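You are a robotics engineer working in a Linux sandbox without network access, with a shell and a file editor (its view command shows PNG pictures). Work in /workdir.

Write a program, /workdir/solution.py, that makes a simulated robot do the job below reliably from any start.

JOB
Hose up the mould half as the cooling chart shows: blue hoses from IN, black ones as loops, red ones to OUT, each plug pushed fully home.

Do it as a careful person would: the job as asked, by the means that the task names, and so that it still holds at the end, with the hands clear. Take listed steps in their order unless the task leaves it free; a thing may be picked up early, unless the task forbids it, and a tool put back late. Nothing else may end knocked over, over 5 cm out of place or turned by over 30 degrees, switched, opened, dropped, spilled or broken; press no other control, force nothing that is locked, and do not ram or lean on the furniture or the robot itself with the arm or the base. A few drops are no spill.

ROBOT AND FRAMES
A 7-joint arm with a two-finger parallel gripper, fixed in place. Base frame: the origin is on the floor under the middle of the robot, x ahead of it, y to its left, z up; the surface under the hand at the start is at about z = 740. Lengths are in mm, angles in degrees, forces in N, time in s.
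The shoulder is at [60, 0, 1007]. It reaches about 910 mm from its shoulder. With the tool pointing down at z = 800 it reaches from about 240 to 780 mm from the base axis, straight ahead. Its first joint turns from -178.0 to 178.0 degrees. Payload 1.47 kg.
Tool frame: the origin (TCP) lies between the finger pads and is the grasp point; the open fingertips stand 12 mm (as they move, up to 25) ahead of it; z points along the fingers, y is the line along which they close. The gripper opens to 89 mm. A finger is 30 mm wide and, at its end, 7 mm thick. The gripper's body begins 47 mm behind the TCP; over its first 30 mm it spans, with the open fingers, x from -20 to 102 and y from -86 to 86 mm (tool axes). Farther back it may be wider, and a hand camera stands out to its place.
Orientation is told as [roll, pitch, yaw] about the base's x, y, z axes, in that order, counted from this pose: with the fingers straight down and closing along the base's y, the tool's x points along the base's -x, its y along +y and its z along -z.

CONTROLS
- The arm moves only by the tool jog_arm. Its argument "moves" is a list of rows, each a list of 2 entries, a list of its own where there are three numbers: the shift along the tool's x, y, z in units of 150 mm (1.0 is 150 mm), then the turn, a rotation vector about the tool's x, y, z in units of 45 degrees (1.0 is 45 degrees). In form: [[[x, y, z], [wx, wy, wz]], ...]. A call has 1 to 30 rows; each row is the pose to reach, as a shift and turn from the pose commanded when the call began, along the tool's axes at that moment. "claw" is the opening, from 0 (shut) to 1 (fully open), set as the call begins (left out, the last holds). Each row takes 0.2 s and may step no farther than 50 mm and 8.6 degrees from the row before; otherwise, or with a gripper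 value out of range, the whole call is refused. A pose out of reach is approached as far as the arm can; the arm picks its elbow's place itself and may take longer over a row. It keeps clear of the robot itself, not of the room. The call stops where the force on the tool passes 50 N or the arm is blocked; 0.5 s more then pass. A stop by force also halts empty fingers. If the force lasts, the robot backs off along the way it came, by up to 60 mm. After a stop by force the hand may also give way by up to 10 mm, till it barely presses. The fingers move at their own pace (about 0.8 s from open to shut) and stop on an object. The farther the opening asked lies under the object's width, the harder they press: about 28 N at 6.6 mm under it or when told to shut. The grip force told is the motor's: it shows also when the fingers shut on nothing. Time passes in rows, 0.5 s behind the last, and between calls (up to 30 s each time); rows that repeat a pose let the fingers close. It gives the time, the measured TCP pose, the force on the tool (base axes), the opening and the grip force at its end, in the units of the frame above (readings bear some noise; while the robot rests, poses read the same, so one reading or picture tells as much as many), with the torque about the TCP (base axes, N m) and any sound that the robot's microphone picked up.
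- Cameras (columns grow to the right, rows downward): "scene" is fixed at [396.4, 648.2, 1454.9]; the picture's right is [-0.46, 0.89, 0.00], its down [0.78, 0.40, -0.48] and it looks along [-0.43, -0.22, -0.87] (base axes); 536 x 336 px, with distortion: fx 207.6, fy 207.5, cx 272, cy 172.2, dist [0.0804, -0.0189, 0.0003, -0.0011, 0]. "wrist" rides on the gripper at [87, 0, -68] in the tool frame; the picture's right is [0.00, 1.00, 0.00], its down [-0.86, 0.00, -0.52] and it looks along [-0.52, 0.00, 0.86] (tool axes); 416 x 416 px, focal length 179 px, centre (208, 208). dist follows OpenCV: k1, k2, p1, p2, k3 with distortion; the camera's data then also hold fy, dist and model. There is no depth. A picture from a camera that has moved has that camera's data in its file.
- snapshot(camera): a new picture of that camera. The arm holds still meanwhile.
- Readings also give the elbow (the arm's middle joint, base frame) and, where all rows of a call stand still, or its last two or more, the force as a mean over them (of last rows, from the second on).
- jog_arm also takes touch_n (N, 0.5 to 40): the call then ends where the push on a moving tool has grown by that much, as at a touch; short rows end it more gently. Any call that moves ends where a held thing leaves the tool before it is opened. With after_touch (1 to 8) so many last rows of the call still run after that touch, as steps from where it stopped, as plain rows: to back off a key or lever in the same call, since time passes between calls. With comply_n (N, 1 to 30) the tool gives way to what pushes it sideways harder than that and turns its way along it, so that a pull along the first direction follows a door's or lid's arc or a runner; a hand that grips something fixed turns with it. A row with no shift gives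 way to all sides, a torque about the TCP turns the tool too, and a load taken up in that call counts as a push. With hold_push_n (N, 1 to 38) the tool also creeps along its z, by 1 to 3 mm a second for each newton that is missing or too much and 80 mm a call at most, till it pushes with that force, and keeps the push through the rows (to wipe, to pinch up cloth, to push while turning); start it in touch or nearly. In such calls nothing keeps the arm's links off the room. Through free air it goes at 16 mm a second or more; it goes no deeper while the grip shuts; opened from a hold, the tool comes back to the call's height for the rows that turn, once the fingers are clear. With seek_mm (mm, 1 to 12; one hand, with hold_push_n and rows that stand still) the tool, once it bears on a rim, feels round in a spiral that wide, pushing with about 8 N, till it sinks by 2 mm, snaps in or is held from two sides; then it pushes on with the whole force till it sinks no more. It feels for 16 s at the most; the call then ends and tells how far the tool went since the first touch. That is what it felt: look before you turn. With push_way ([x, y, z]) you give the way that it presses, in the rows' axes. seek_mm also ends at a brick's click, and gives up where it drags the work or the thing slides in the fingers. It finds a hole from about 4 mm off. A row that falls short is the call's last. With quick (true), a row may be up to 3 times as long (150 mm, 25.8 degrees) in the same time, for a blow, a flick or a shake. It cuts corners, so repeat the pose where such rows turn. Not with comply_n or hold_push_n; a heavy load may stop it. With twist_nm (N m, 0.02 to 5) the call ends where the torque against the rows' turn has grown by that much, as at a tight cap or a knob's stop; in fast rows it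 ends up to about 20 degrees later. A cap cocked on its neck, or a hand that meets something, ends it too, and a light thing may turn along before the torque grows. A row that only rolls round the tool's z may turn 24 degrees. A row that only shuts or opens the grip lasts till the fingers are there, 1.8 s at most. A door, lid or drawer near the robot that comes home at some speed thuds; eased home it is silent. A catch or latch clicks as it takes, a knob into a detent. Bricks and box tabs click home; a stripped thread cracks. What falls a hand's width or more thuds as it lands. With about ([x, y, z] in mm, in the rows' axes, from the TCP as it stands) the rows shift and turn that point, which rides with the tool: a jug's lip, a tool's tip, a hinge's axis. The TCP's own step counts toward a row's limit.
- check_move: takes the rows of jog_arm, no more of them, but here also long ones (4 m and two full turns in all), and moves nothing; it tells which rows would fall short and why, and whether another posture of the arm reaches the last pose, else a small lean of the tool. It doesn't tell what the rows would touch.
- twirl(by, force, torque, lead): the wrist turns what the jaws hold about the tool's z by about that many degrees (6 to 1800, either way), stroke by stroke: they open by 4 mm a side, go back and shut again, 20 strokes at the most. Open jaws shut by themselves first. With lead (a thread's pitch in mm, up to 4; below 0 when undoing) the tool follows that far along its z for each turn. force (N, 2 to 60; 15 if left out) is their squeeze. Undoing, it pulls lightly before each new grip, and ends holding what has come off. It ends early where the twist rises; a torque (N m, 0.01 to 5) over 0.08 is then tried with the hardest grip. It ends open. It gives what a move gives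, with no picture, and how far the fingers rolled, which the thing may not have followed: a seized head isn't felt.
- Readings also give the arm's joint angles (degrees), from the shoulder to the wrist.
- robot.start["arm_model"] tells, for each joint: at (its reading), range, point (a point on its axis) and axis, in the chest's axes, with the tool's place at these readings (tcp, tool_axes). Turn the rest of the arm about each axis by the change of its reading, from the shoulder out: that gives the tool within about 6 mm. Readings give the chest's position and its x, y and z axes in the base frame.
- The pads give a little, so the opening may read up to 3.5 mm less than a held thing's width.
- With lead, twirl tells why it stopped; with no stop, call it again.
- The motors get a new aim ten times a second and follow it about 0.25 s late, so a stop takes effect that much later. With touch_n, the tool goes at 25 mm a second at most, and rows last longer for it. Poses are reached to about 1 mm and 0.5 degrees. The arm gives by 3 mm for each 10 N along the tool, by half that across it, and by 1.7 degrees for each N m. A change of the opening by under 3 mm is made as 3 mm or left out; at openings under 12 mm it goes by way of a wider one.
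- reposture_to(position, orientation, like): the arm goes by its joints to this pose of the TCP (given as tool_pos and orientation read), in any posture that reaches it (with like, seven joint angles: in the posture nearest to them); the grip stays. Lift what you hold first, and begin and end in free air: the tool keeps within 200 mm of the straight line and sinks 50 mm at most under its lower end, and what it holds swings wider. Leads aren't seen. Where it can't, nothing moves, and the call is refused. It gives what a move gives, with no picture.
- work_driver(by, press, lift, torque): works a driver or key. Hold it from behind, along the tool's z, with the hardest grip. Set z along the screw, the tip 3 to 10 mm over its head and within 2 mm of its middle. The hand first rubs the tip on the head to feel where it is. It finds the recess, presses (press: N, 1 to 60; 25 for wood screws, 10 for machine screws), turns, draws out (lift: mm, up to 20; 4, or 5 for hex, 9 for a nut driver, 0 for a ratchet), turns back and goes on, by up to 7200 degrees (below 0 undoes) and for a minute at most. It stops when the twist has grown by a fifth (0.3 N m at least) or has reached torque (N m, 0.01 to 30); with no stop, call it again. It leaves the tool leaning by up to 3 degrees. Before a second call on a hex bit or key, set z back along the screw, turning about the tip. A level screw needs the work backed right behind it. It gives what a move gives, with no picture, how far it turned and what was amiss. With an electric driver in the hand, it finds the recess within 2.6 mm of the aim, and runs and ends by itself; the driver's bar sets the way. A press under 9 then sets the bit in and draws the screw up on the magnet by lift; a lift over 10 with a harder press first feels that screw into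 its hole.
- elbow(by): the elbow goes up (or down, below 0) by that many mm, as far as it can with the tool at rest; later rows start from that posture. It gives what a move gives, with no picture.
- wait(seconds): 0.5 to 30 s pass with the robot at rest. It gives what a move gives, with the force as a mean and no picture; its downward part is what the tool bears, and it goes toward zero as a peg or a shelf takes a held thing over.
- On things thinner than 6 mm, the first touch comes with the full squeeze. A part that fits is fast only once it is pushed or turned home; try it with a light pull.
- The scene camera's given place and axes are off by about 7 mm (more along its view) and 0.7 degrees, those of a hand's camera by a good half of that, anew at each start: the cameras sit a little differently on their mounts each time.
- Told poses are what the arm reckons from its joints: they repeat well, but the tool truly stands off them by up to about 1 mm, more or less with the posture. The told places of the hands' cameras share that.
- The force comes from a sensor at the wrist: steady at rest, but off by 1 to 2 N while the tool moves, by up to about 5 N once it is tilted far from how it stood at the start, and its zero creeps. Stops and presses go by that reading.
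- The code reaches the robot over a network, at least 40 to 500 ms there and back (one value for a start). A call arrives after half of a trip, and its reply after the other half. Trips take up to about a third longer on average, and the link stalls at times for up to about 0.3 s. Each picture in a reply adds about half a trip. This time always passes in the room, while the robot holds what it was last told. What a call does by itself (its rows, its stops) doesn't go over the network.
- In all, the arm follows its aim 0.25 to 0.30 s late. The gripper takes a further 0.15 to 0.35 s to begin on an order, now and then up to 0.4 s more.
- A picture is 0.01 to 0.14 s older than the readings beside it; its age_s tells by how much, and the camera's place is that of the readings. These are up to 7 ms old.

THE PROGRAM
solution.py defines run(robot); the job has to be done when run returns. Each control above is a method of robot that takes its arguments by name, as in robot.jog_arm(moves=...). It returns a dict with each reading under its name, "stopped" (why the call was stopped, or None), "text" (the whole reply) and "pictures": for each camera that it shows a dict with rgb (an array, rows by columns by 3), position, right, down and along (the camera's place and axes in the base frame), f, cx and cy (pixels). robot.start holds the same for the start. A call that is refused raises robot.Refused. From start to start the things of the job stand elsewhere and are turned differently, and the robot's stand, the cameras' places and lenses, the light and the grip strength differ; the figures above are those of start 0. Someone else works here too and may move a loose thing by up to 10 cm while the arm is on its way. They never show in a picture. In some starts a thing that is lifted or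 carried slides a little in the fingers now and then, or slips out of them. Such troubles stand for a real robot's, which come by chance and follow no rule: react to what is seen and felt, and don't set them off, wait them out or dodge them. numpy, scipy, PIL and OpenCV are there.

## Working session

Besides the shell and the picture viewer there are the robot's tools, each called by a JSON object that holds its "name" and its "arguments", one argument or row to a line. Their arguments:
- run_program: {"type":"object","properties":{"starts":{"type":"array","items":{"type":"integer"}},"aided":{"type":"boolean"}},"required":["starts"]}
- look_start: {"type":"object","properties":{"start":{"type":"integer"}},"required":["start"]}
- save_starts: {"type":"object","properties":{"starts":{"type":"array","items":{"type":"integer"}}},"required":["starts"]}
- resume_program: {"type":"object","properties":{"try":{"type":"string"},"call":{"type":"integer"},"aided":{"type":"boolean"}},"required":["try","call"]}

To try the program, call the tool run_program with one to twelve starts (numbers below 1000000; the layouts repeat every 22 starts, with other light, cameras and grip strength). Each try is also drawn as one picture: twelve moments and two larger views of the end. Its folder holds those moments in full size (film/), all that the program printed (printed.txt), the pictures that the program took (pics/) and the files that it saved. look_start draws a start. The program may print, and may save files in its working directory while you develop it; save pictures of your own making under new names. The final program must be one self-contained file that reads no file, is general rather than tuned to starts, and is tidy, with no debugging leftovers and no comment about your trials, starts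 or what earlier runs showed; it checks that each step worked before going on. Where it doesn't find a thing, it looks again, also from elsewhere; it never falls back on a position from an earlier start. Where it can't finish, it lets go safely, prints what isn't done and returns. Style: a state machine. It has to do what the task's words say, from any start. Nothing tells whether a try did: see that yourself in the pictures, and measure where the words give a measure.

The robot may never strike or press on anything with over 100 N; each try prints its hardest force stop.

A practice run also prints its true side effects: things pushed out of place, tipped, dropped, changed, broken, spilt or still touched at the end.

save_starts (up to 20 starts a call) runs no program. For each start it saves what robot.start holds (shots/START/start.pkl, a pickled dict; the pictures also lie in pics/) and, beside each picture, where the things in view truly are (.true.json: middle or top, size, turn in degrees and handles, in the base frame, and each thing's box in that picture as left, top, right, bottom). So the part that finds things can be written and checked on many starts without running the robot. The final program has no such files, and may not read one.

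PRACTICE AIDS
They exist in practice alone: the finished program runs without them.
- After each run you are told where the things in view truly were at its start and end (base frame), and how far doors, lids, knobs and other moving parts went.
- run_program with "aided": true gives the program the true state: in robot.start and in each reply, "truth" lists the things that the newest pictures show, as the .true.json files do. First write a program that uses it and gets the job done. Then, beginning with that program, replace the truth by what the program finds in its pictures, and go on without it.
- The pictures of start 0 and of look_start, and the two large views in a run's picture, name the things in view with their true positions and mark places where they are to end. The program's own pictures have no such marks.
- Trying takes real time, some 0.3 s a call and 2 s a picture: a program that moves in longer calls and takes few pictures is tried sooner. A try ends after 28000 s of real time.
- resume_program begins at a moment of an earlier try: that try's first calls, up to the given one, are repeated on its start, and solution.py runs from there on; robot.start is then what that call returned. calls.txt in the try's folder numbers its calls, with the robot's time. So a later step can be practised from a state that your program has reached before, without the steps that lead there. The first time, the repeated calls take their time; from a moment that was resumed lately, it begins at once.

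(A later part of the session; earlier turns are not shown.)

```bash
cd /workdir && ls && wc -l src/*.py && cat src/10_head.py src/20_arm.py src/25_hand.py
```

```text
dev
pics
runs
shots
solution.py
src
start0
   84 src/10_head.py
  176 src/20_arm.py
   30 src/25_hand.py
   56 src/30_view.py
  192 src/40_rig.py
  141 src/50_plugs.py
  176 src/55_scene.py
   91 src/60_chart.py
  164 src/70_plan.py
  365 src/80_job.py
 1475 total
"""Hose up a mould half as its cooling chart shows.

Lengths are in mm, angles in degrees, forces in N.  The mould and its two manifolds
are called the rig.  Rig coordinates are (into the port face, to the left, up), from
the middle of the row of ports.
"""
import functools
import itertools

import cv2
import numpy as np
from scipy import ndimage
from scipy.optimize import least_squares
from scipy.spatial.transform import Rotation

UP = np.array([0.0, 0.0, 1.0])
SHOULDER = np.array([60.0, 0.0, 1007.0])
WRIST_BEHIND, WRIST_ASIDE = 250.0, 76.0
STRETCH = (170.0, 640.0)
NOMINAL_BENCH = 740.0
FULL_OPENING = 89.0

# The rig: where each port lies along the face, and how high things stand.
PORTS = {"IN A": 291.0, "IN B": 249.0,
         **{str(k + 1): 147.0 - 42.0 * k for k in range(8)},
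         "OUT A": -249.0, "OUT B": -291.0}
PORT_HEIGHT = 48.0
MANIFOLD_SPAN = 540.0
MANIFOLD = ((0.0, 226.0, -40.0), (46.0, 314.0, 44.0))
MOULD = ((0.0, -178.0, -48.0), (128.0, 178.0, 44.0))
BASE_PLATE = ((-6.0, -200.0, -48.0), (134.0, 200.0, -35.0))
MOULD_TOP = ((20.0, -140.0, 44.0), (128.0, 140.0, 53.0))
GUIDE_PIN = ((13.0, 151.0, 44.0), (115.0, 165.0, 86.0))
PIPE = ((46.0, 178.0, -48.0), (150.0, 300.0, 44.0))
CHART_MIDDLE = (268.0, 0.0, 127.0)
BENCH_FRONT = -238.0
TRAVEL_HEIGHT = 200.0

# The hoses.  A plug is measured along its axis from its middle, the pin being ahead.
HOSE_LENGTH = {"blue": 322.0, "black": 262.0, "red": 322.0}
HOSE_RADIUS = 3.5
PLUG_RADIUS = 8.5
PLUG_HALF = 20.0
PLUG_BODY = ((-20.0, 4.5), (-17.5, 6.8), (-14.5, 8.4), (1.3, 8.4))
PLUG_COLLAR = ((1.3, 7.6), (11.0, 7.6))
PLUG_FACE = ((11.0, 7.0),)
PLUG_PIN = ((11.0, 2.3), (19.5, 2.0))
GRIP_BEHIND, GRIP_DEPTH = 10.5, 17.5
FAIR_GRIP = 1.2
CIRCLE = np.array([(np.cos(a), np.sin(a)) for a in np.arange(12) * np.pi / 6])
PAINT = {"bench": (95, 95, 95), "blue": (45, 80, 160), "red": (150, 36, 32), "black": (42, 42, 42),
         "brass": (135, 104, 34), "dull brass": (60, 46, 18), "steel": (170, 170, 170)}


class Trouble(Exception):
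    """A step did not work out as it should."""


def unit(v):
    v = np.asarray(v, float)
    return v / np.maximum(np.linalg.norm(v, axis=-1, keepdims=True), 1e-9)


def wrap(angle):
    return (angle + 180.0) % 360.0 - 180.0


def direction(yaw, pitch=0.0):
    """Unit vector with this compass angle, raised by pitch."""
    yaw, pitch = np.radians(yaw), np.radians(pitch)
    return np.array([np.cos(yaw) * np.cos(pitch), np.sin(yaw) * np.cos(pitch), np.sin(pitch)])


def compass(v):
    return float(np.degrees(np.arctan2(v[1], v[0])))


def ramp(x, low, high):
    return np.clip((x - low) / (high - low), 0.0, 1.0)


def sample(image, uv):
    """Bilinear look-up of pixel positions (..., 2) in a picture."""
    return ndimage.map_coordinates(image, [uv[..., 1], uv[..., 0]], order=1, mode="nearest")


# ---------------------------------------------------------------------------- the arm

class Pose:
    """A tool pose.  The hand faces along yaw with its camera behind it; pitch raises
    that direction and roll turns the hand about it.  The yaw is not wrapped, so it
    also tells on which side of its travel the wrist stands."""

    FLIP = np.diag([-1.0, 1.0, -1.0])

    def __init__(self, position, yaw, pitch=0.0, roll=0.0):
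        self.position = np.array(position, float)
        self.yaw, self.pitch, self.roll = float(yaw), float(pitch), float(roll)

    @property
    def angles(self):
        return [self.roll, -self.pitch, wrap(self.yaw)]

    @property
    def axes(self):
        return Rotation.from_euler("xyz", self.angles, degrees=True).as_matrix() @ self.FLIP

    def shifted(self, by):
        return Pose(self.position + by, self.yaw, self.pitch, self.roll)

    def at_height(self, z):
        return self.shifted(UP * (z - self.position[2]))

    def toward(self, other, share, swing=False):
        """The pose part way to another: in a line, or swinging round the shoulder."""
        position = self.position + share * (other.position - self.position)
        if swing:
            a, b = self.position - SHOULDER, other.position - SHOULDER
            radius = (1 - share) * np.hypot(*a[:2]) + share * np.hypot(*b[:2])
            bearing = compass(a) + share * wrap(compass(b) - compass(a))
            position[:2] = (SHOULDER + radius * direction(bearing))[:2]
        mine = np.array([self.yaw, self.pitch, self.roll])
        return Pose(position, *(mine + share * ([other.yaw, other.pitch, other.roll] - mine)))

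    @property
    def stretch(self):
        """How far the wrist stands from the shoulder."""
        tool = self.axes[:, 2]
        offset = self.position - SHOULDER - WRIST_BEHIND * tool
        outward = unit(offset * [1, 1, 0])
        return float(np.linalg.norm(offset - WRIST_ASIDE * unit(outward - (outward @ tool) * tool)))

    @property
    def reachable(self):
        return STRETCH[0] < self.stretch < STRETCH[1]

    def within_reach(self):
        """The same pose, moved in or out as far as the arm needs it to."""
        pose, outward = self, unit((self.position - SHOULDER) * [1, 1, 0])
        for _ in range(60):
            if STRETCH[0] + 15.0 < pose.stretch < STRETCH[1] - 20.0:
                break
            pose = pose.shifted(outward * (8.0 if pose.stretch < 400.0 else -8.0))
        return pose


def wrist_angle(position, yaw):
    """What the last joint reads for a hand pointing down, with the elbow upright."""
    return compass(position - SHOULDER) + 180.0 - yaw


def yaw_within_travel(position, yaw, wrist=0.0):
    """The same direction, unwrapped so that the wrist stands nearest to this angle."""
    return yaw + 360.0 * round((wrist_angle(position, yaw) - wrist) / 360.0)


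class Arm:
    """Moves the tool between poses and keeps track of the pose that is commanded."""

    def __init__(self, robot):
        self.robot = robot
        self.reading = robot.start
        self.aim = self.pose
        self.heard = ""
        self.opening = FULL_OPENING

    @property
    def pose(self):
        roll, pitch, yaw = self.reading["orientation"]
        position = np.array(self.reading["tool_pos"], float)
        yaw = yaw_within_travel(position, yaw, self.reading["joint angles"][6])
        return Pose(position, yaw, -pitch, roll)

    @property
    def width(self):
        return self.reading["width"]

    @property
    def holding(self):
        return self.opening < HOSE_RADIUS < self.width

    @property
    def force(self):
        return np.array(self.reading.get("mean force", self.reading["wrist_force"]), float)

    def rows_through(self, waypoints, step, turn, swing):
        poses, last = [], self.aim
        for goal in waypoints:
            trace = [last.toward(goal, s, swing).position for s in np.linspace(0, 1, 9)]
            length = np.linalg.norm(np.diff(trace, axis=0), axis=1).sum()
            angle = np.linalg.norm([goal.yaw - last.yaw, abs(goal.pitch - last.pitch)
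                                    + abs(goal.roll - last.roll)])
            count = int(np.ceil(max(length / step, angle / turn, 1e-3)))
            poses += [last.toward(goal, (k + 1) / count, swing) for k in range(count)]
            last = goal
        return poses

    def move(self, *waypoints, step=42.0, turn=7.5, swing=False, opening=None, rest=0, **guard):
        """Go through the waypoints.  Returns why the move was stopped, or None."""
        poses = self.rows_through(waypoints, step, turn, swing)
        poses += poses[-1:] * rest
        if opening is not None:
            self.opening = opening
            guard["claw"] = float(np.clip(opening / FULL_OPENING, 0.0, 1.0))
        self.heard = ""
        while poses:
            count = 22 if len(poses) > 22 else len(poses)
            batch, poses = poses[:count], poses[count:]
            axes = self.aim.axes
            rows = [[(axes.T @ (p.position - self.aim.position) / 150.0).tolist(),
                     (Rotation.from_matrix(axes.T @ p.axes).as_rotvec(degrees=True) / 45.0).tolist()]
                    for p in batch]
            self.reading = self.robot.jog_arm(moves=rows, **guard)
            self.heard += str(self.reading.get("heard", ""))
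            self.aim = batch[-1]
            if self.reading["stopped"]:
                self.aim = self.pose
                return self.reading["stopped"]
        return None

    def miss(self, goal):
        """How far the tool stands off a pose, in mm and in degrees."""
        pose = self.pose
        angle = Rotation.from_matrix(pose.axes.T @ goal.axes).magnitude()
        return np.linalg.norm(pose.position - goal.position), np.degrees(angle)

    def travel(self, *waypoints, **how):
        """A move through free air, which has to arrive."""
        stopped = self.move(*waypoints, **how)
        distance, angle = self.miss(waypoints[-1])
        if not stopped and (distance > 2.0 or angle > 1.2) and np.linalg.norm(self.force) < 6.0:
            self.move(self.aim, rest=2)
            self.aim = self.pose
            stopped = self.move(waypoints[-1], step=20.0, rest=1)
            distance, angle = self.miss(waypoints[-1])
        if stopped or distance > 4.0 or angle > 2.5:
            self.aim = self.pose
            raise Trouble(f"the arm fell short of its aim ({stopped or 'not reached'})")

    def grip(self, opening):
        self.move(self.aim, opening=opening, rest=2)

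    def reposture(self, goal):
        """Go to a pose high over the bench by the joints, ending with the elbow upright."""
        offset = goal.position - SHOULDER
        stretch = np.hypot(offset[0], offset[1]) - 400.0
        like = [compass(offset), 0.16 * stretch, 0.0, 120.0 - 0.16 * stretch, 0.0, 60.0 - abs(goal.pitch),
                np.clip(wrist_angle(goal.position, goal.yaw), -170.0, 170.0)]
        try:
            self.reading = self.robot.reposture_to(position=goal.position.tolist(), orientation=goal.angles,
                                                   like=[float(angle) for angle in like])
        except self.robot.Refused:
            self.travel(goal, swing=True)
        self.aim = self.pose
        if self.reading["stopped"]:
            raise Trouble(f"the arm was stopped on its way ({self.reading['stopped']})")

    def photograph(self, lens):
        picture = self.robot.snapshot(camera="wrist")["pictures"]["wrist"]
        return View(picture, lens, self.pose, self.width)


def fingertip_reach(opening):
    """How far the fingertips stand ahead of the TCP; they ride on 55 mm links."""
    return np.sqrt(55.0 ** 2 - (opening / 2 - 9.0) ** 2) - 30.0


def hand_parts(opening):
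    """The corners of the hand's convex parts in tool axes: both fingertips, then the
    fingers' roots and links, the body and the camera."""
    gap, tip = opening / 2, fingertip_reach(opening)
    outlines = [(15.5, [(gap, tip), (gap + 7, tip), (gap + 13, tip - 37), (gap, tip - 37)]),
                (13.0, [(gap + 2, tip - 35), (gap + 17, tip - 35), (gap + 35, tip - 60),
                        (gap + 2, tip - 52)]),
                (14.0, [(gap + 2, tip - 46), (gap + 35, tip - 58), (gap / 1.6 + 56, tip / 2 - 72),
                        (60, -95), (10, -76)])]
    parts = [np.array([(x, side * y, z) for y, z in outline for x in (-half, half)])
             for half, outline in outlines for side in (-1, 1)]
    for layers in (((-20, 20, 42, -47), (-40, 40, 55, -110)), ((70, 103, 23, -54), (70, 103, 23, -90))):
        parts.append(np.array([(x, y, z) for back, front, half, z in layers
                               for x in (back, front) for y in (-half, half)], float))
    return parts


@functools.lru_cache(maxsize=None)
def hand_points(opening):
    """Points all over the hand, in tool axes."""
    shares = np.linspace(0.0, 1.0, 7)[:, None]
    return np.concatenate([a + shares * (b - a) for part in hand_parts(opening)
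                           for a, b in itertools.combinations(part, 2)])
```

```bash
cd /workdir && cat src/70_plan.py
```

```text
# ---------------------------------------------------------------------------- planning

class Grip:
    """A way to take hold of a point of a hose or plug, with what speaks against it."""

    def __init__(self, scene, point, radius, yaw, pitch=0.0, roll=0.0, opening=30.0):
        rig, self.point, self.opening = scene.rig, point, opening
        yaw = yaw_within_travel(point, yaw)
        wrist = wrist_angle(point, yaw)
        pose = Pose(point, yaw + wrist - np.clip(wrist, -168.0, 168.0), pitch, roll)
        tool = pose.axes[:, 2]
        lowest = (point - GRIP_DEPTH * tool + hand_points(opening) @ pose.axes.T)[:, 2].min()
        self.pose = pose.shifted(-tool * (GRIP_DEPTH + max(rig.bench + 1.3 - lowest, 0.0) / -tool[2]))
        self.cost = np.inf
        if self.pose.reachable:
            clearance = rig.clearance(self.pose, opening)
            if clearance > 3.0:
                self.cost = (10.0 * scene.crowding(self.pose, opening, radius)
                             + 0.5 * ramp(clearance, 12.0, 3.0) + 0.3 * ramp(abs(wrist), 150.0, 180.0)
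                             + 0.4 * ramp(self.pose.stretch, 600.0, STRETCH[1]) + 0.03 * (30.0 - opening)
                             + sum(0.8 for spot in scene.missed if np.linalg.norm(spot - point) < 15.0))


def cheapest(options):
    return min(options, key=lambda option: option.cost, default=None)


def firm_grip(scene, plug, openings=(30.0, 24.0)):
    """The grip by which a plug can be pushed home: square to it, the camera over its pin."""
    pitch = -plug.pitch if abs(plug.pitch) > 8.0 else 0.0
    grip = cheapest(Grip(scene, plug.at(-GRIP_BEHIND), PLUG_RADIUS, plug.yaw + 180.0, pitch, 0.0, opening)
                    for opening in openings)
    grip.cost += abs(pitch) / 50.0 + (np.inf if abs(pitch) > 38.0 else 0.0)
    grip.plug = plug
    return grip


def resting_cost(scene, centre, yaw):
    """What speaks against taking a plug that comes to lie about here."""
    ahead, left, _ = scene.rig.local(centre)
    centre = scene.rig.above_bench(ahead, left, PLUG_RADIUS)
    grip = firm_grip(scene, Plug(None, centre, yaw), openings=(30.0,))
    return (0.3 * grip.cost + 10.0 * scene.clutter(grip.point) + ramp(ahead, -110.0, -70.0)
            + ramp(grip.pose.stretch, 570.0, 620.0) + ramp(grip.pose.stretch, 210.0, STRETCH[0])
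            + max(BENCH_FRONT - ahead, abs(left) - 500.0, 0.0) / 4.0)


class Hose:
    """A hose as it lies, traced from one plug.  That one may be seated in a port, and the
    other one may be out of sight."""

    def __init__(self, scene, plug, ends, port=None):
        self.colour, self.port = plug.colour, port
        far, path = scene.follow(plug, [end for end in ends if end is not plug])
        self.plugs = [end for end in (None if port else plug, far) if end]
        tail = path[-1] + np.outer([8.0, 16.0, 24.0, 32.0], far.axis if far else unit(path[-1] - path[-3]))
        self.path = np.concatenate([plug.at([12.0, 4.0, -4.0, -12.0]), path, tail])
        self.firm_grips = [firm_grip(scene, end) for end in self.plugs]

    def trapped_by(self, scene, link):
        """Whether no grip on this hose is left once the link's hose arches over it."""
        def any_left(grips, limit):
            return any(grip.cost < limit and not link.covers(scene.rig, grip.point) for grip in grips)

        return not any_left(self.firm_grips, FAIR_GRIP) and not any_left(self.rough_grips(scene), 1.6)

    def rough_grips(self, scene):
        """Grips that will do for dragging: a leaning one on a plug, or a pinch of the hose."""
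        grips = []
        for plug, turn, pitch, roll in itertools.product(
                self.plugs, (0.0, 180.0), (0.0, -15.0, 15.0), (0.0, -9.0, 9.0, -17.0, 17.0)):
            grips.append(Grip(scene, plug.at(-7.0), PLUG_RADIUS, plug.yaw + turn, pitch, roll, 26.0))
            grips[-1].cost += (abs(pitch) + 2.0 * abs(roll)) / 40.0
        lying = [k for k in range(20 if self.port else 7, len(self.path) - 7, 2)
                 if self.path[k, 2] < scene.rig.bench + 24.0 and scene.shade(self.colour, self.path[k - 1:k + 2]).min() > 0.5]
        for k, turn, pitch in itertools.product(lying, (0.0, 180.0), (0.0, -12.0, 12.0)):
            yaw = compass(self.path[k + 2] - self.path[k - 2]) + turn
            grips.append(Grip(scene, self.path[k], HOSE_RADIUS, yaw, pitch, 0.0, 20.0))
            grips[-1].cost += abs(pitch) / 20.0 + min(len(self.path) - k, 99 if self.port else k) / 40.0
        return [grip for grip in grips if np.isfinite(grip.cost)]

    def dragged(self, point, shift):
        """Where the middles of the free plugs end, and how they point, if this point of the
        hose is moved.  The piece in the fingers moves with them and the rest trails it."""
        held = int(np.linalg.norm(self.path - point, axis=1).argmin())
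        if self.port and np.linalg.norm(point + shift - self.path[4]) > 8.0 * (held - 4) - 20.0:
            return []
        ends = []
        for part in [self.path[held:]] + ([] if self.port else [self.path[held::-1]]):
            chain = part[::-4][::-1].copy()
            for _ in range(12):
                chain[:2] += shift / 12.0
                for k in range(2, len(chain)):
                    chain[k] = chain[k - 1] + 32.0 * unit(chain[k] - chain[k - 1])
            way = unit(chain[-1] - chain[-2] if len(chain) > 1 else part[-1] - point)
            ends.append((chain[-1] - 12.0 * way, compass(way)))
        return ends


def loose_hoses(scene, plugs):
    """The hoses that end in these plugs."""
    hoses = []
    for plug in sorted(plugs, key=lambda plug: -plug.quality):
        taken = [end for hose in hoses for end in hose.plugs]
        if plug not in taken:
            hoses.append(Hose(scene, plug, [end for end in plugs if end.colour == plug.colour and end not in taken]))
    return hoses


class Drag:
    """Moving a hose by a rough grip, so that one of its plugs can then be taken firmly."""

    def __init__(self, scene, hose, grip, shift, link):
        self.grip, self.shift, self.cost = grip, shift, np.inf
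        way = [grip.pose.shifted(share * shift + 20.0 * UP) for share in (0.15, 0.4, 0.7)]
        way.append(grip.pose.shifted(shift))
        if (scene.rig.local(grip.point + shift)[0] > BENCH_FRONT
                and all(pose.reachable and scene.rig.clearance(pose, grip.opening) > 3.0 for pose in way)):
            ends = [resting_cost(scene, centre, yaw) + 3.0 * bool(link and link.covers(scene.rig, centre))
                    for centre, yaw in hose.dragged(grip.point, shift)]
            self.cost = grip.cost + min(ends, default=np.inf) + np.linalg.norm(shift) / 200.0


def drags(scene, hose, link=None):
    """The ways to drag a hose; with a link, out from under the place of that link's hose."""
    grips = []
    for grip in sorted(hose.rough_grips(scene), key=lambda grip: grip.cost):
        if len(grips) < 4 and all(np.linalg.norm(grip.point - other.point) > 30.0 for other in grips):
            grips.append(grip)
    options = [Drag(scene, hose, grip, length * direction(scene.rig.yaw + angle), link) for grip in grips
               for length in (50.0, 90.0, 135.0, 185.0) for angle in range(0, 360, 24)]
    return [drag for drag in options if np.isfinite(drag.cost)]


class Lay:
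    """Laying a hanging hose down toward its first port, so that its free plug comes to rest
    where it can be taken, on the side of its second port."""

    def __init__(self, scene, colour, first, second, angle, others):
        rig, length = scene.rig, HOSE_LENGTH[colour]
        self.port = first
        heading = rig.yaw + 180.0 - np.sign(PORTS[second] - PORTS[first]) * angle

        def pose(out, height):
            position = rig.above_bench(-55.0, PORTS[first], height) + out * direction(heading)
            return Pose(position, yaw_within_travel(position, heading))

        self.hanging, self.touching = pose(length - 60.0, length + 75.0), pose(length - 60.0, length + 10.0)
        self.way = [pose((length - 60.0) * (1.0 - u),
                         110.0 + (length - 100.0) * np.sqrt(1.0 - u * u) * (1.0 - 0.35 * np.sin(np.pi * u)))
                    for u in np.linspace(0.0, 1.0, 9)[1:]]
        self.way = [step.within_reach() for step in self.way]
        self.landing = pose(length, PLUG_RADIUS).position
        nearest = min([np.linalg.norm(plug.centre - self.landing) for plug in others], default=99.0)
        self.cost = (resting_cost(scene, self.landing, heading) + ramp(nearest, 70.0, 30.0)
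                     + abs(angle - 58.0) / 80.0 + max(self.hanging.stretch - 615.0, 0.0) / 10.0)
        self.hanging, self.touching = self.hanging.within_reach(), self.touching.within_reach()


def lays(scene, link, others):
    return [Lay(scene, link.colour, *ports, angle, others)
            for ports in (link.ports, link.ports[::-1]) for angle in np.arange(44.0, 82.0, 3.0)]
```

```bash
cd /workdir && cat src/80_job.py
```

```text
# ---------------------------------------------------------------------------- the job

# Places to look from: ahead, left and height over the bench, then yaw, pitch and roll.
FAR_VIEWS = [(-135.0, left, 240.0, 180.0, 0.0, 0.0) for left in (-380.0, -130.0, 130.0, 380.0)]
NEAR_VIEWS = [(-250.0, left, 200.0, 180.0, -25.0, 0.0) for left in (270.0, 0.0, -270.0)]
PORT_VIEWS = ([(-110.0, -200.0, 140.0, 55.0, 0.0, -25.0), (-120.0, -50.0, 140.0, 40.0, 5.0, -20.0),
               (-110.0, 130.0, 140.0, 70.0, 0.0, -30.0)],
              [(-110.0, 200.0, 140.0, 305.0, 0.0, 25.0), (-120.0, 50.0, 140.0, 320.0, 5.0, 20.0),
               (-110.0, -130.0, 140.0, 290.0, 0.0, 30.0)])
CHART_VIEWS = [(-20.0, 20.0, 300.0, 180.0, -60.0, 0.0), (-60.0, -30.0, 280.0, 180.0, -66.0, 0.0),
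               (0.0, 60.0, 330.0, 180.0, -54.0, 0.0)]
SETBACKS_PER_STEP = 9


class Job:
    """The state machine.  Each state is a method that returns the next state."""

    def __init__(self, robot):
        self.arm = Arm(robot)
        self.lens = np.zeros(7)
        self.rig = self.scene = None
        self.links, self.skipped = [], []
        self.seated = {}                    # the colour of the plug in each port
        self.plugs, self.missed = [], []    # loose plugs; points at which a grip has failed
        self.link = self.hose = self.grip = self.drag_plan = self.lay_plan = None
        self.port = self.held = None        # where the held plug is bound; its middle in tool axes
        self.setbacks = 0                   # since the last step that worked

    def run(self):
        state = self.find_rig
        while state:
            try:
                state = state()
            except (Trouble, self.arm.robot.Refused) as trouble:
                print(f"{state.__name__}: {trouble}")
                self.setbacks += 1
                state = self.recover

    # ------------------------------------------------------------------ helpers

    def viewpoint(self, ahead, left, height, yaw, pitch, roll):
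        """A pose to look from, a little elsewhere after each setback."""
        aside = 22.0 * min(self.setbacks, 1) * direction(137.0 * self.setbacks)
        pose = Pose(self.rig.above_bench(ahead, left, height) + aside, self.rig.yaw + yaw, pitch, roll)
        pose = pose.within_reach()
        wrist = wrist_angle(pose.position, pose.yaw)
        pose.yaw += wrist - np.clip(wrist, -160.0, 160.0)
        return pose

    def look_from(self, place):
        self.arm.reposture(self.viewpoint(*place))
        return self.arm.photograph(self.lens)

    def over(self, pose):
        return pose.at_height(self.rig.bench + TRAVEL_HEIGHT).within_reach()

    def rise(self):
        """Draw the empty hand up and away, and open it."""
        arm = self.arm
        if arm.aim.position[2] < self.rig.bench + TRAVEL_HEIGHT - 10.0:
            drawn = arm.aim.shifted(-80.0 * arm.aim.axes[:, 2])
            arm.move(drawn, self.over(drawn))
        arm.grip(FULL_OPENING)

    def held_plug(self):
        pose = self.arm.pose
        return Plug(self.link.colour, pose.position + pose.axes @ self.held, pose.yaw + 180.0, -pose.pitch)

    def check_hold(self):
        slide = collar_slide(self.arm.photograph(self.lens), self.held_plug())
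        if not self.arm.holding or slide is None:
            raise Trouble("the plug is not between the fingers")
        if abs(slide) > 3.5:
            raise Trouble("the plug has slid in the fingers")

    # ------------------------------------------------------------------ getting to know the work

    def find_rig(self):
        views = []
        for bearing in (40.0, -10.0, 85.0, -60.0, 130.0, -110.0):
            bearing += 17.0 * (self.setbacks % 3)
            self.arm.reposture(Pose(SHOULDER + 470.0 * direction(bearing) + 70.0 * UP, bearing + 180.0, -20.0))
            views.append(self.arm.photograph(self.lens))
            self.rig = rough_rig(views)
            if self.rig:
                return self.measure_rig
        raise Trouble("the mould was not found")

    def measure_rig(self):
        views = [self.look_from(place) for place in [FAR_VIEWS[0], FAR_VIEWS[-1]] + NEAR_VIEWS]
        self.rig, overlap = match_manifolds(views, self.rig)
        if overlap < 0.5:
            raise Trouble("the manifolds are not where they seemed to be")
        views = views[2:]
        for places in PORT_VIEWS:
            poses = [self.viewpoint(*place) for place in places]
            self.arm.reposture(self.over(poses[0]))
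            for pose in poses:
                self.arm.travel(pose)
                views.append(self.arm.photograph(self.lens))
            self.arm.travel(self.over(poses[-1]))
        self.rig, self.lens = measure_rig(views, self.rig, self.lens)
        return self.read_chart

    def read_chart(self):
        for place in CHART_VIEWS:
            self.links = read_links(self.look_from(place), self.rig) or []
            if self.links:
                print("The chart shows:", "; ".join(map(str, self.links)))
                self.setbacks = 0
                return self.survey
        raise Trouble("the chart could not be read")

    def survey(self):
        """Look over the whole bench: where the loose plugs lie, and whether the seated ones
        are still in."""
        sights = [Sight(self.look_from(place), self.rig) for place in FAR_VIEWS + NEAR_VIEWS]
        self.scene = Scene(sights, self.rig)
        self.scene.missed = self.missed
        self.plugs = self.scene.loose_plugs()
        for name in list(self.seated):
            if not self.scene.plugged(name):
                print(f"survey: the plug has come out of port {name}")
                del self.seated[name]
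        return self.choose

    # ------------------------------------------------------------------ choosing the next step

    def open_links(self):
        return [link for link in self.links if not all(name in self.seated for name in link.ports)]

    def choose(self):
        links = [link for link in self.open_links() if link not in self.skipped]
        if not links:
            return self.finish
        self.link = max(links, key=lambda link: any(name in self.seated for name in link.ports))
        half_done = []
        for link in self.open_links():
            for name in set(link.ports) & set(self.seated):
                ends = [plug for plug in self.plugs if plug.colour == link.colour]
                half_done.append(Hose(self.scene, self.rig.seated(link.colour, name), ends, name))
        for self.hose in half_done:
            if self.hose.port in self.link.ports:
                self.port, self.lay_plan = next(name for name in self.link.ports if name not in self.seated), None
                return self.choose_grip
        self.plugs = [plug for plug in self.plugs if not any(plug in hose.plugs for hose in half_done)]
        return self.choose_hose

    def choose_hose(self):
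        """Pick a hose for the link, and first pull out any other that it would trap."""
        hoses = loose_hoses(self.scene, self.plugs)
        trapped = [hose for hose in hoses if hose.trapped_by(self.scene, self.link)]
        self.hose = min((hose for hose in hoses if hose.colour == self.link.colour), default=None,
                        key=lambda hose: min(cheapest(hose.firm_grips).cost, 5.0) - 6.0 * (hose in trapped))
        if not self.hose:
            raise Trouble(f"no {self.link.colour} hose was found")
        for hose in trapped:
            if hose is not self.hose and self.setbacks < SETBACKS_PER_STEP / 2:
                self.drag_plan = cheapest(drags(self.scene, hose, self.link))
                if self.drag_plan:
                    return self.drag
        self.port = None
        return self.choose_grip

    def choose_grip(self):
        self.grip = cheapest(self.hose.firm_grips)
        cost = self.grip.cost if self.grip else np.inf
        if cost > FAIR_GRIP + 0.3 * self.setbacks:
            self.drag_plan = cheapest(drags(self.scene, self.hose))
            if self.drag_plan and self.drag_plan.grip.cost < cost:
                return self.drag
            if not np.isfinite(cost):
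                raise Trouble(f"the {self.hose.colour} hose lies where the hand cannot get at it")
        if not self.hose.port:
            self.scene.forget(self.hose.path)
            others = [plug for plug in self.plugs if plug.colour == self.hose.colour and plug not in self.hose.plugs]
            self.lay_plan = cheapest(lays(self.scene, self.link, others))
            self.port = self.lay_plan.port
        return self.take

    # ------------------------------------------------------------------ handling hoses

    def close_on(self, grip):
        """Feel the way down to a grip and shut the fingers."""
        arm, tool = self.arm, grip.pose.axes[:, 2]
        self.missed.append(grip.point)
        arm.travel(grip.pose.shifted(-60.0 * tool).within_reach(), opening=grip.opening, rest=2)
        arm.travel(grip.pose.shifted(-35.0 * tool))
        if arm.move(grip.pose, step=10.0, touch_n=6.0, rest=1):
            if arm.miss(grip.pose)[0] > 3.5:
                raise Trouble("the fingers came down on something")
            arm.move(arm.pose.shifted(-0.7 * tool))
        arm.grip(0.0)
        if not arm.holding:
            raise Trouble("the fingers shut on nothing")

    def drag(self):
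        arm, plan = self.arm, self.drag_plan
        self.setbacks += 1
        arm.reposture(self.over(plan.grip.pose))
        self.close_on(plan.grip)
        start, lift = arm.aim, 22.0 * UP
        arm.travel(start.shifted(0.15 * plan.shift + lift), start.shifted(plan.shift + lift), touch_n=12.0)
        arm.move(start.shifted(plan.shift + 2.0 * UP), step=10.0, touch_n=5.0)
        arm.grip(plan.grip.opening)
        self.rise()
        return self.survey

    def take(self):
        """Look at the chosen plug from close by, and grip it."""
        arm, rig, plug = self.arm, self.rig, self.grip.plug
        upright = Pose(self.grip.point, self.grip.pose.yaw)
        poses = [upright.shifted(upright.axes @ [-90.0, side, 0.0]).at_height(rig.bench + 150.0).within_reach()
                 for side in (-65.0, 65.0)]
        lows = [upright.at_height(rig.bench + height).within_reach() for height in (100.0, 125.0, 150.0, 175.0)]
        poses.append(next((pose for pose in lows if rig.clearance(pose, FULL_OPENING) > 8.0), lows[-1]))
        arm.reposture(self.over(poses[0]))
        sights = []
        for pose in poses:
            arm.travel(pose)
            sights.append(Sight(arm.photograph(self.lens), rig))
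        middle = rig.local(plug.centre)[:2]
        scene = Scene(sights, rig, middle - 60.0, middle + 60.0)
        seen = fit_plug(sights, plug)
        if seen.quality < 0.6 or np.linalg.norm(seen.centre - plug.centre) > 10.0:
            raise Trouble("the plug is no longer where it was")
        if seen.centre[2] < rig.bench + PLUG_RADIUS + 2.0:
            seen.centre[2] = rig.bench + PLUG_RADIUS
        grip = firm_grip(scene, seen)
        if not np.isfinite(grip.cost):
            self.missed.append(self.grip.point)
            raise Trouble("the hand cannot get at the plug")
        self.close_on(grip)
        if not 2.0 * PLUG_RADIUS - 2.6 < arm.width < 2.0 * PLUG_RADIUS + 1.2:
            arm.grip(grip.opening)
            raise Trouble("the fingers did not shut on the plug alone")
        self.held = (seen.centre - arm.pose.position) @ arm.pose.axes * [1.0, 0.0, 1.0]
        back = 0.0 if self.lay_plan else 6.0
        arm.travel(arm.aim.shifted(arm.aim.axes @ [-back, 0.0, -24.0]), touch_n=12.0)
        self.check_hold()
        self.missed.pop()
        return self.lay if self.lay_plan else self.carry

    def lay(self):
        """Lift the hose clear of the others and lay it out toward its first port."""
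        arm, plan = self.arm, self.lay_plan
        drawn = arm.aim.shifted(-45.0 * self.rig.inward * (self.rig.local(arm.aim.position)[0] > -120.0))
        drawn = Pose(drawn.position, drawn.yaw).shifted(-30.0 * drawn.axes[:, 0]).at_height(self.rig.bench + 140.0)
        arm.travel(drawn.within_reach(), plan.hanging, swing=True, touch_n=12.0, rest=2)
        arm.travel(plan.touching, step=20.0, rest=1)
        arm.travel(*plan.way, step=25.0)
        return self.carry

    def before_port(self, gap, left=0.0, up=0.0):
        """The pose that has the held plug's pin this far before its port.  The hand rolls
        about the plug where it could not reach otherwise."""
        port = self.rig.port(self.port)
        yaw = yaw_within_travel(port, self.rig.yaw + 180.0)
        poses = [Pose(port, yaw, 0.0, roll) for roll in sorted(np.arange(-27.0, 28.0, 3.0), key=abs)]
        poses = [pose.shifted(-pose.axes @ (self.held + [PLUG_HALF, 0.0, 0.0])) for pose in poses]
        pose = min(poses, key=lambda pose: max(pose.stretch, 612.0))
        return pose.shifted(self.rig.axes @ [-gap, left, up])

    def carry(self):
        """Bring the held plug before its port; a hose that is plugged in bends into a loop."""
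        arm, goal = self.arm, self.before_port(42.0, up=35.0)
        if self.lay_plan:
            arm.travel(goal)
        else:
            anchor = self.rig.port(self.hose.port) - 90.0 * self.rig.inward
            lifted = arm.aim.shifted(0.15 * (anchor - arm.aim.position)).at_height(self.rig.bench + 115.0)
            arm.travel(lifted, goal.shifted(-25.0 * self.rig.inward + 20.0 * UP), goal, touch_n=12.0)
        self.check_hold()
        return self.plug_in

    def push(self, left, up):
        """Push the plug at its port step by step, giving way to the side, till it snaps in.
        Gives up on the flat face, where it does not advance, or at the greatest force."""
        arm, rig = self.arm, self.rig
        arm.move(self.before_port(9.0, left, up), step=12.0, touch_n=8.0)
        arm.move(self.before_port(6.0, left, up), step=5.0, rest=2)
        self.unloaded = arm.force
        offset, force, touched = np.array([-6.0, left, up]), np.zeros(3), None
        while offset[0] < 36.0:
            offset += [3.0, 0.25 * force[1], 0.25 * force[2] + 0.8 * (touched is not None)]
            stopped = arm.move(self.before_port(-offset[0], *offset[1:]), rest=1)
            force, depth = (arm.force - self.unloaded) @ rig.axes, rig.local(self.held_plug().at(PLUG_HALF))[0]
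            if "snap" in arm.heard:
                return True
            if touched is None and -force[0] > 2.5:
                touched = depth
            if stopped or -force[0] > 41.0 or (-force[0] > 17.0 and depth - touched < 1.0):
                break
        arm.move(self.before_port(6.0, left, up), step=5.0, rest=1)
        return False

    def plug_in(self):
        arm = self.arm
        for left, up in ((0, 0), (0, 4), (0, -4), (4, 0), (-4, 0), (0, 8), (0, -8)):
            if self.push(left, up):
                break
            if not arm.holding:
                raise Trouble("the plug was lost")
        else:
            raise Trouble(f"the plug did not go into port {self.port}")
        self.seated[self.port], self.setbacks, self.missed = self.link.colour, 0, []
        for _ in range(3):
            force = (arm.force - self.unloaded) @ self.rig.axes
            arm.move(arm.aim.shifted(self.rig.axes @ (force * [0.3, 0.2, 0.2] + [0.6, 0.0, 0.0])), rest=1)
        arm.grip(27.0)
        self.rise()
        return self.survey

    # ------------------------------------------------------------------ setbacks and the end

    def set_down(self):
        """Put what is held on a free spot of the bench nearby."""
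        arm, rig = self.arm, self.rig
        ahead, left, height = rig.local(arm.aim.position) + [0.0, 0.0, PORT_HEIGHT]
        if height > 70.0 or ahead > -60.0 and height > 55.0:
            spots = [rig.above_bench(a, left + b, PLUG_RADIUS + GRIP_DEPTH + 1.0)
                     for a in np.arange(-220.0, -90.0, 20.0) for b in np.arange(-160.0, 161.0, 20.0)]
            if self.hose.port:
                reach = HOSE_LENGTH[self.hose.colour] - 10.0
                spots = [spot for spot in spots if np.linalg.norm(spot - rig.port(self.hose.port)) < reach] or spots
            spot = min(spots, key=lambda spot: resting_cost(self.scene, spot, arm.aim.yaw + 180.0)
                       + np.linalg.norm(spot - arm.aim.position) / 150.0)
            goal = Pose(spot, arm.aim.yaw)
            away = arm.aim.shifted(-max(ahead + 70.0, 0.0) * rig.inward)
            arm.move(away, goal.shifted(70.0 * UP), step=25.0, touch_n=12.0)
            arm.move(arm.aim.at_height(spot[2]), step=10.0, touch_n=6.0)
        elif height > 30.0:
            arm.move(arm.aim.at_height(rig.bench + PLUG_RADIUS + GRIP_DEPTH + 1.0), step=10.0, touch_n=6.0)

    def recover(self):
        """Let go safely, get the hand clear and look again."""
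        if self.setbacks > 2 * SETBACKS_PER_STEP or (self.setbacks > 3 and not self.links):
            return self.finish
        if not self.links:
            if self.rig:
                self.rise()
            return self.find_rig
        if self.arm.holding:
            self.set_down()
        if self.arm.opening < 20.0:
            self.arm.grip(26.0)
        self.rise()
        if self.setbacks >= SETBACKS_PER_STEP and self.link:
            self.skipped.append(self.link)
            self.setbacks, self.link = 0, None
        return self.survey

    def finish(self):
        if not self.links:
            print("Not done: the mould and its chart could not be made out, so no hose is plugged in.")
        for link in self.open_links():
            print(f"Not done: the {link}.")
        if self.links and not self.open_links():
            print("All hoses are plugged in.")


def run(robot):
    Job(robot).run()
```

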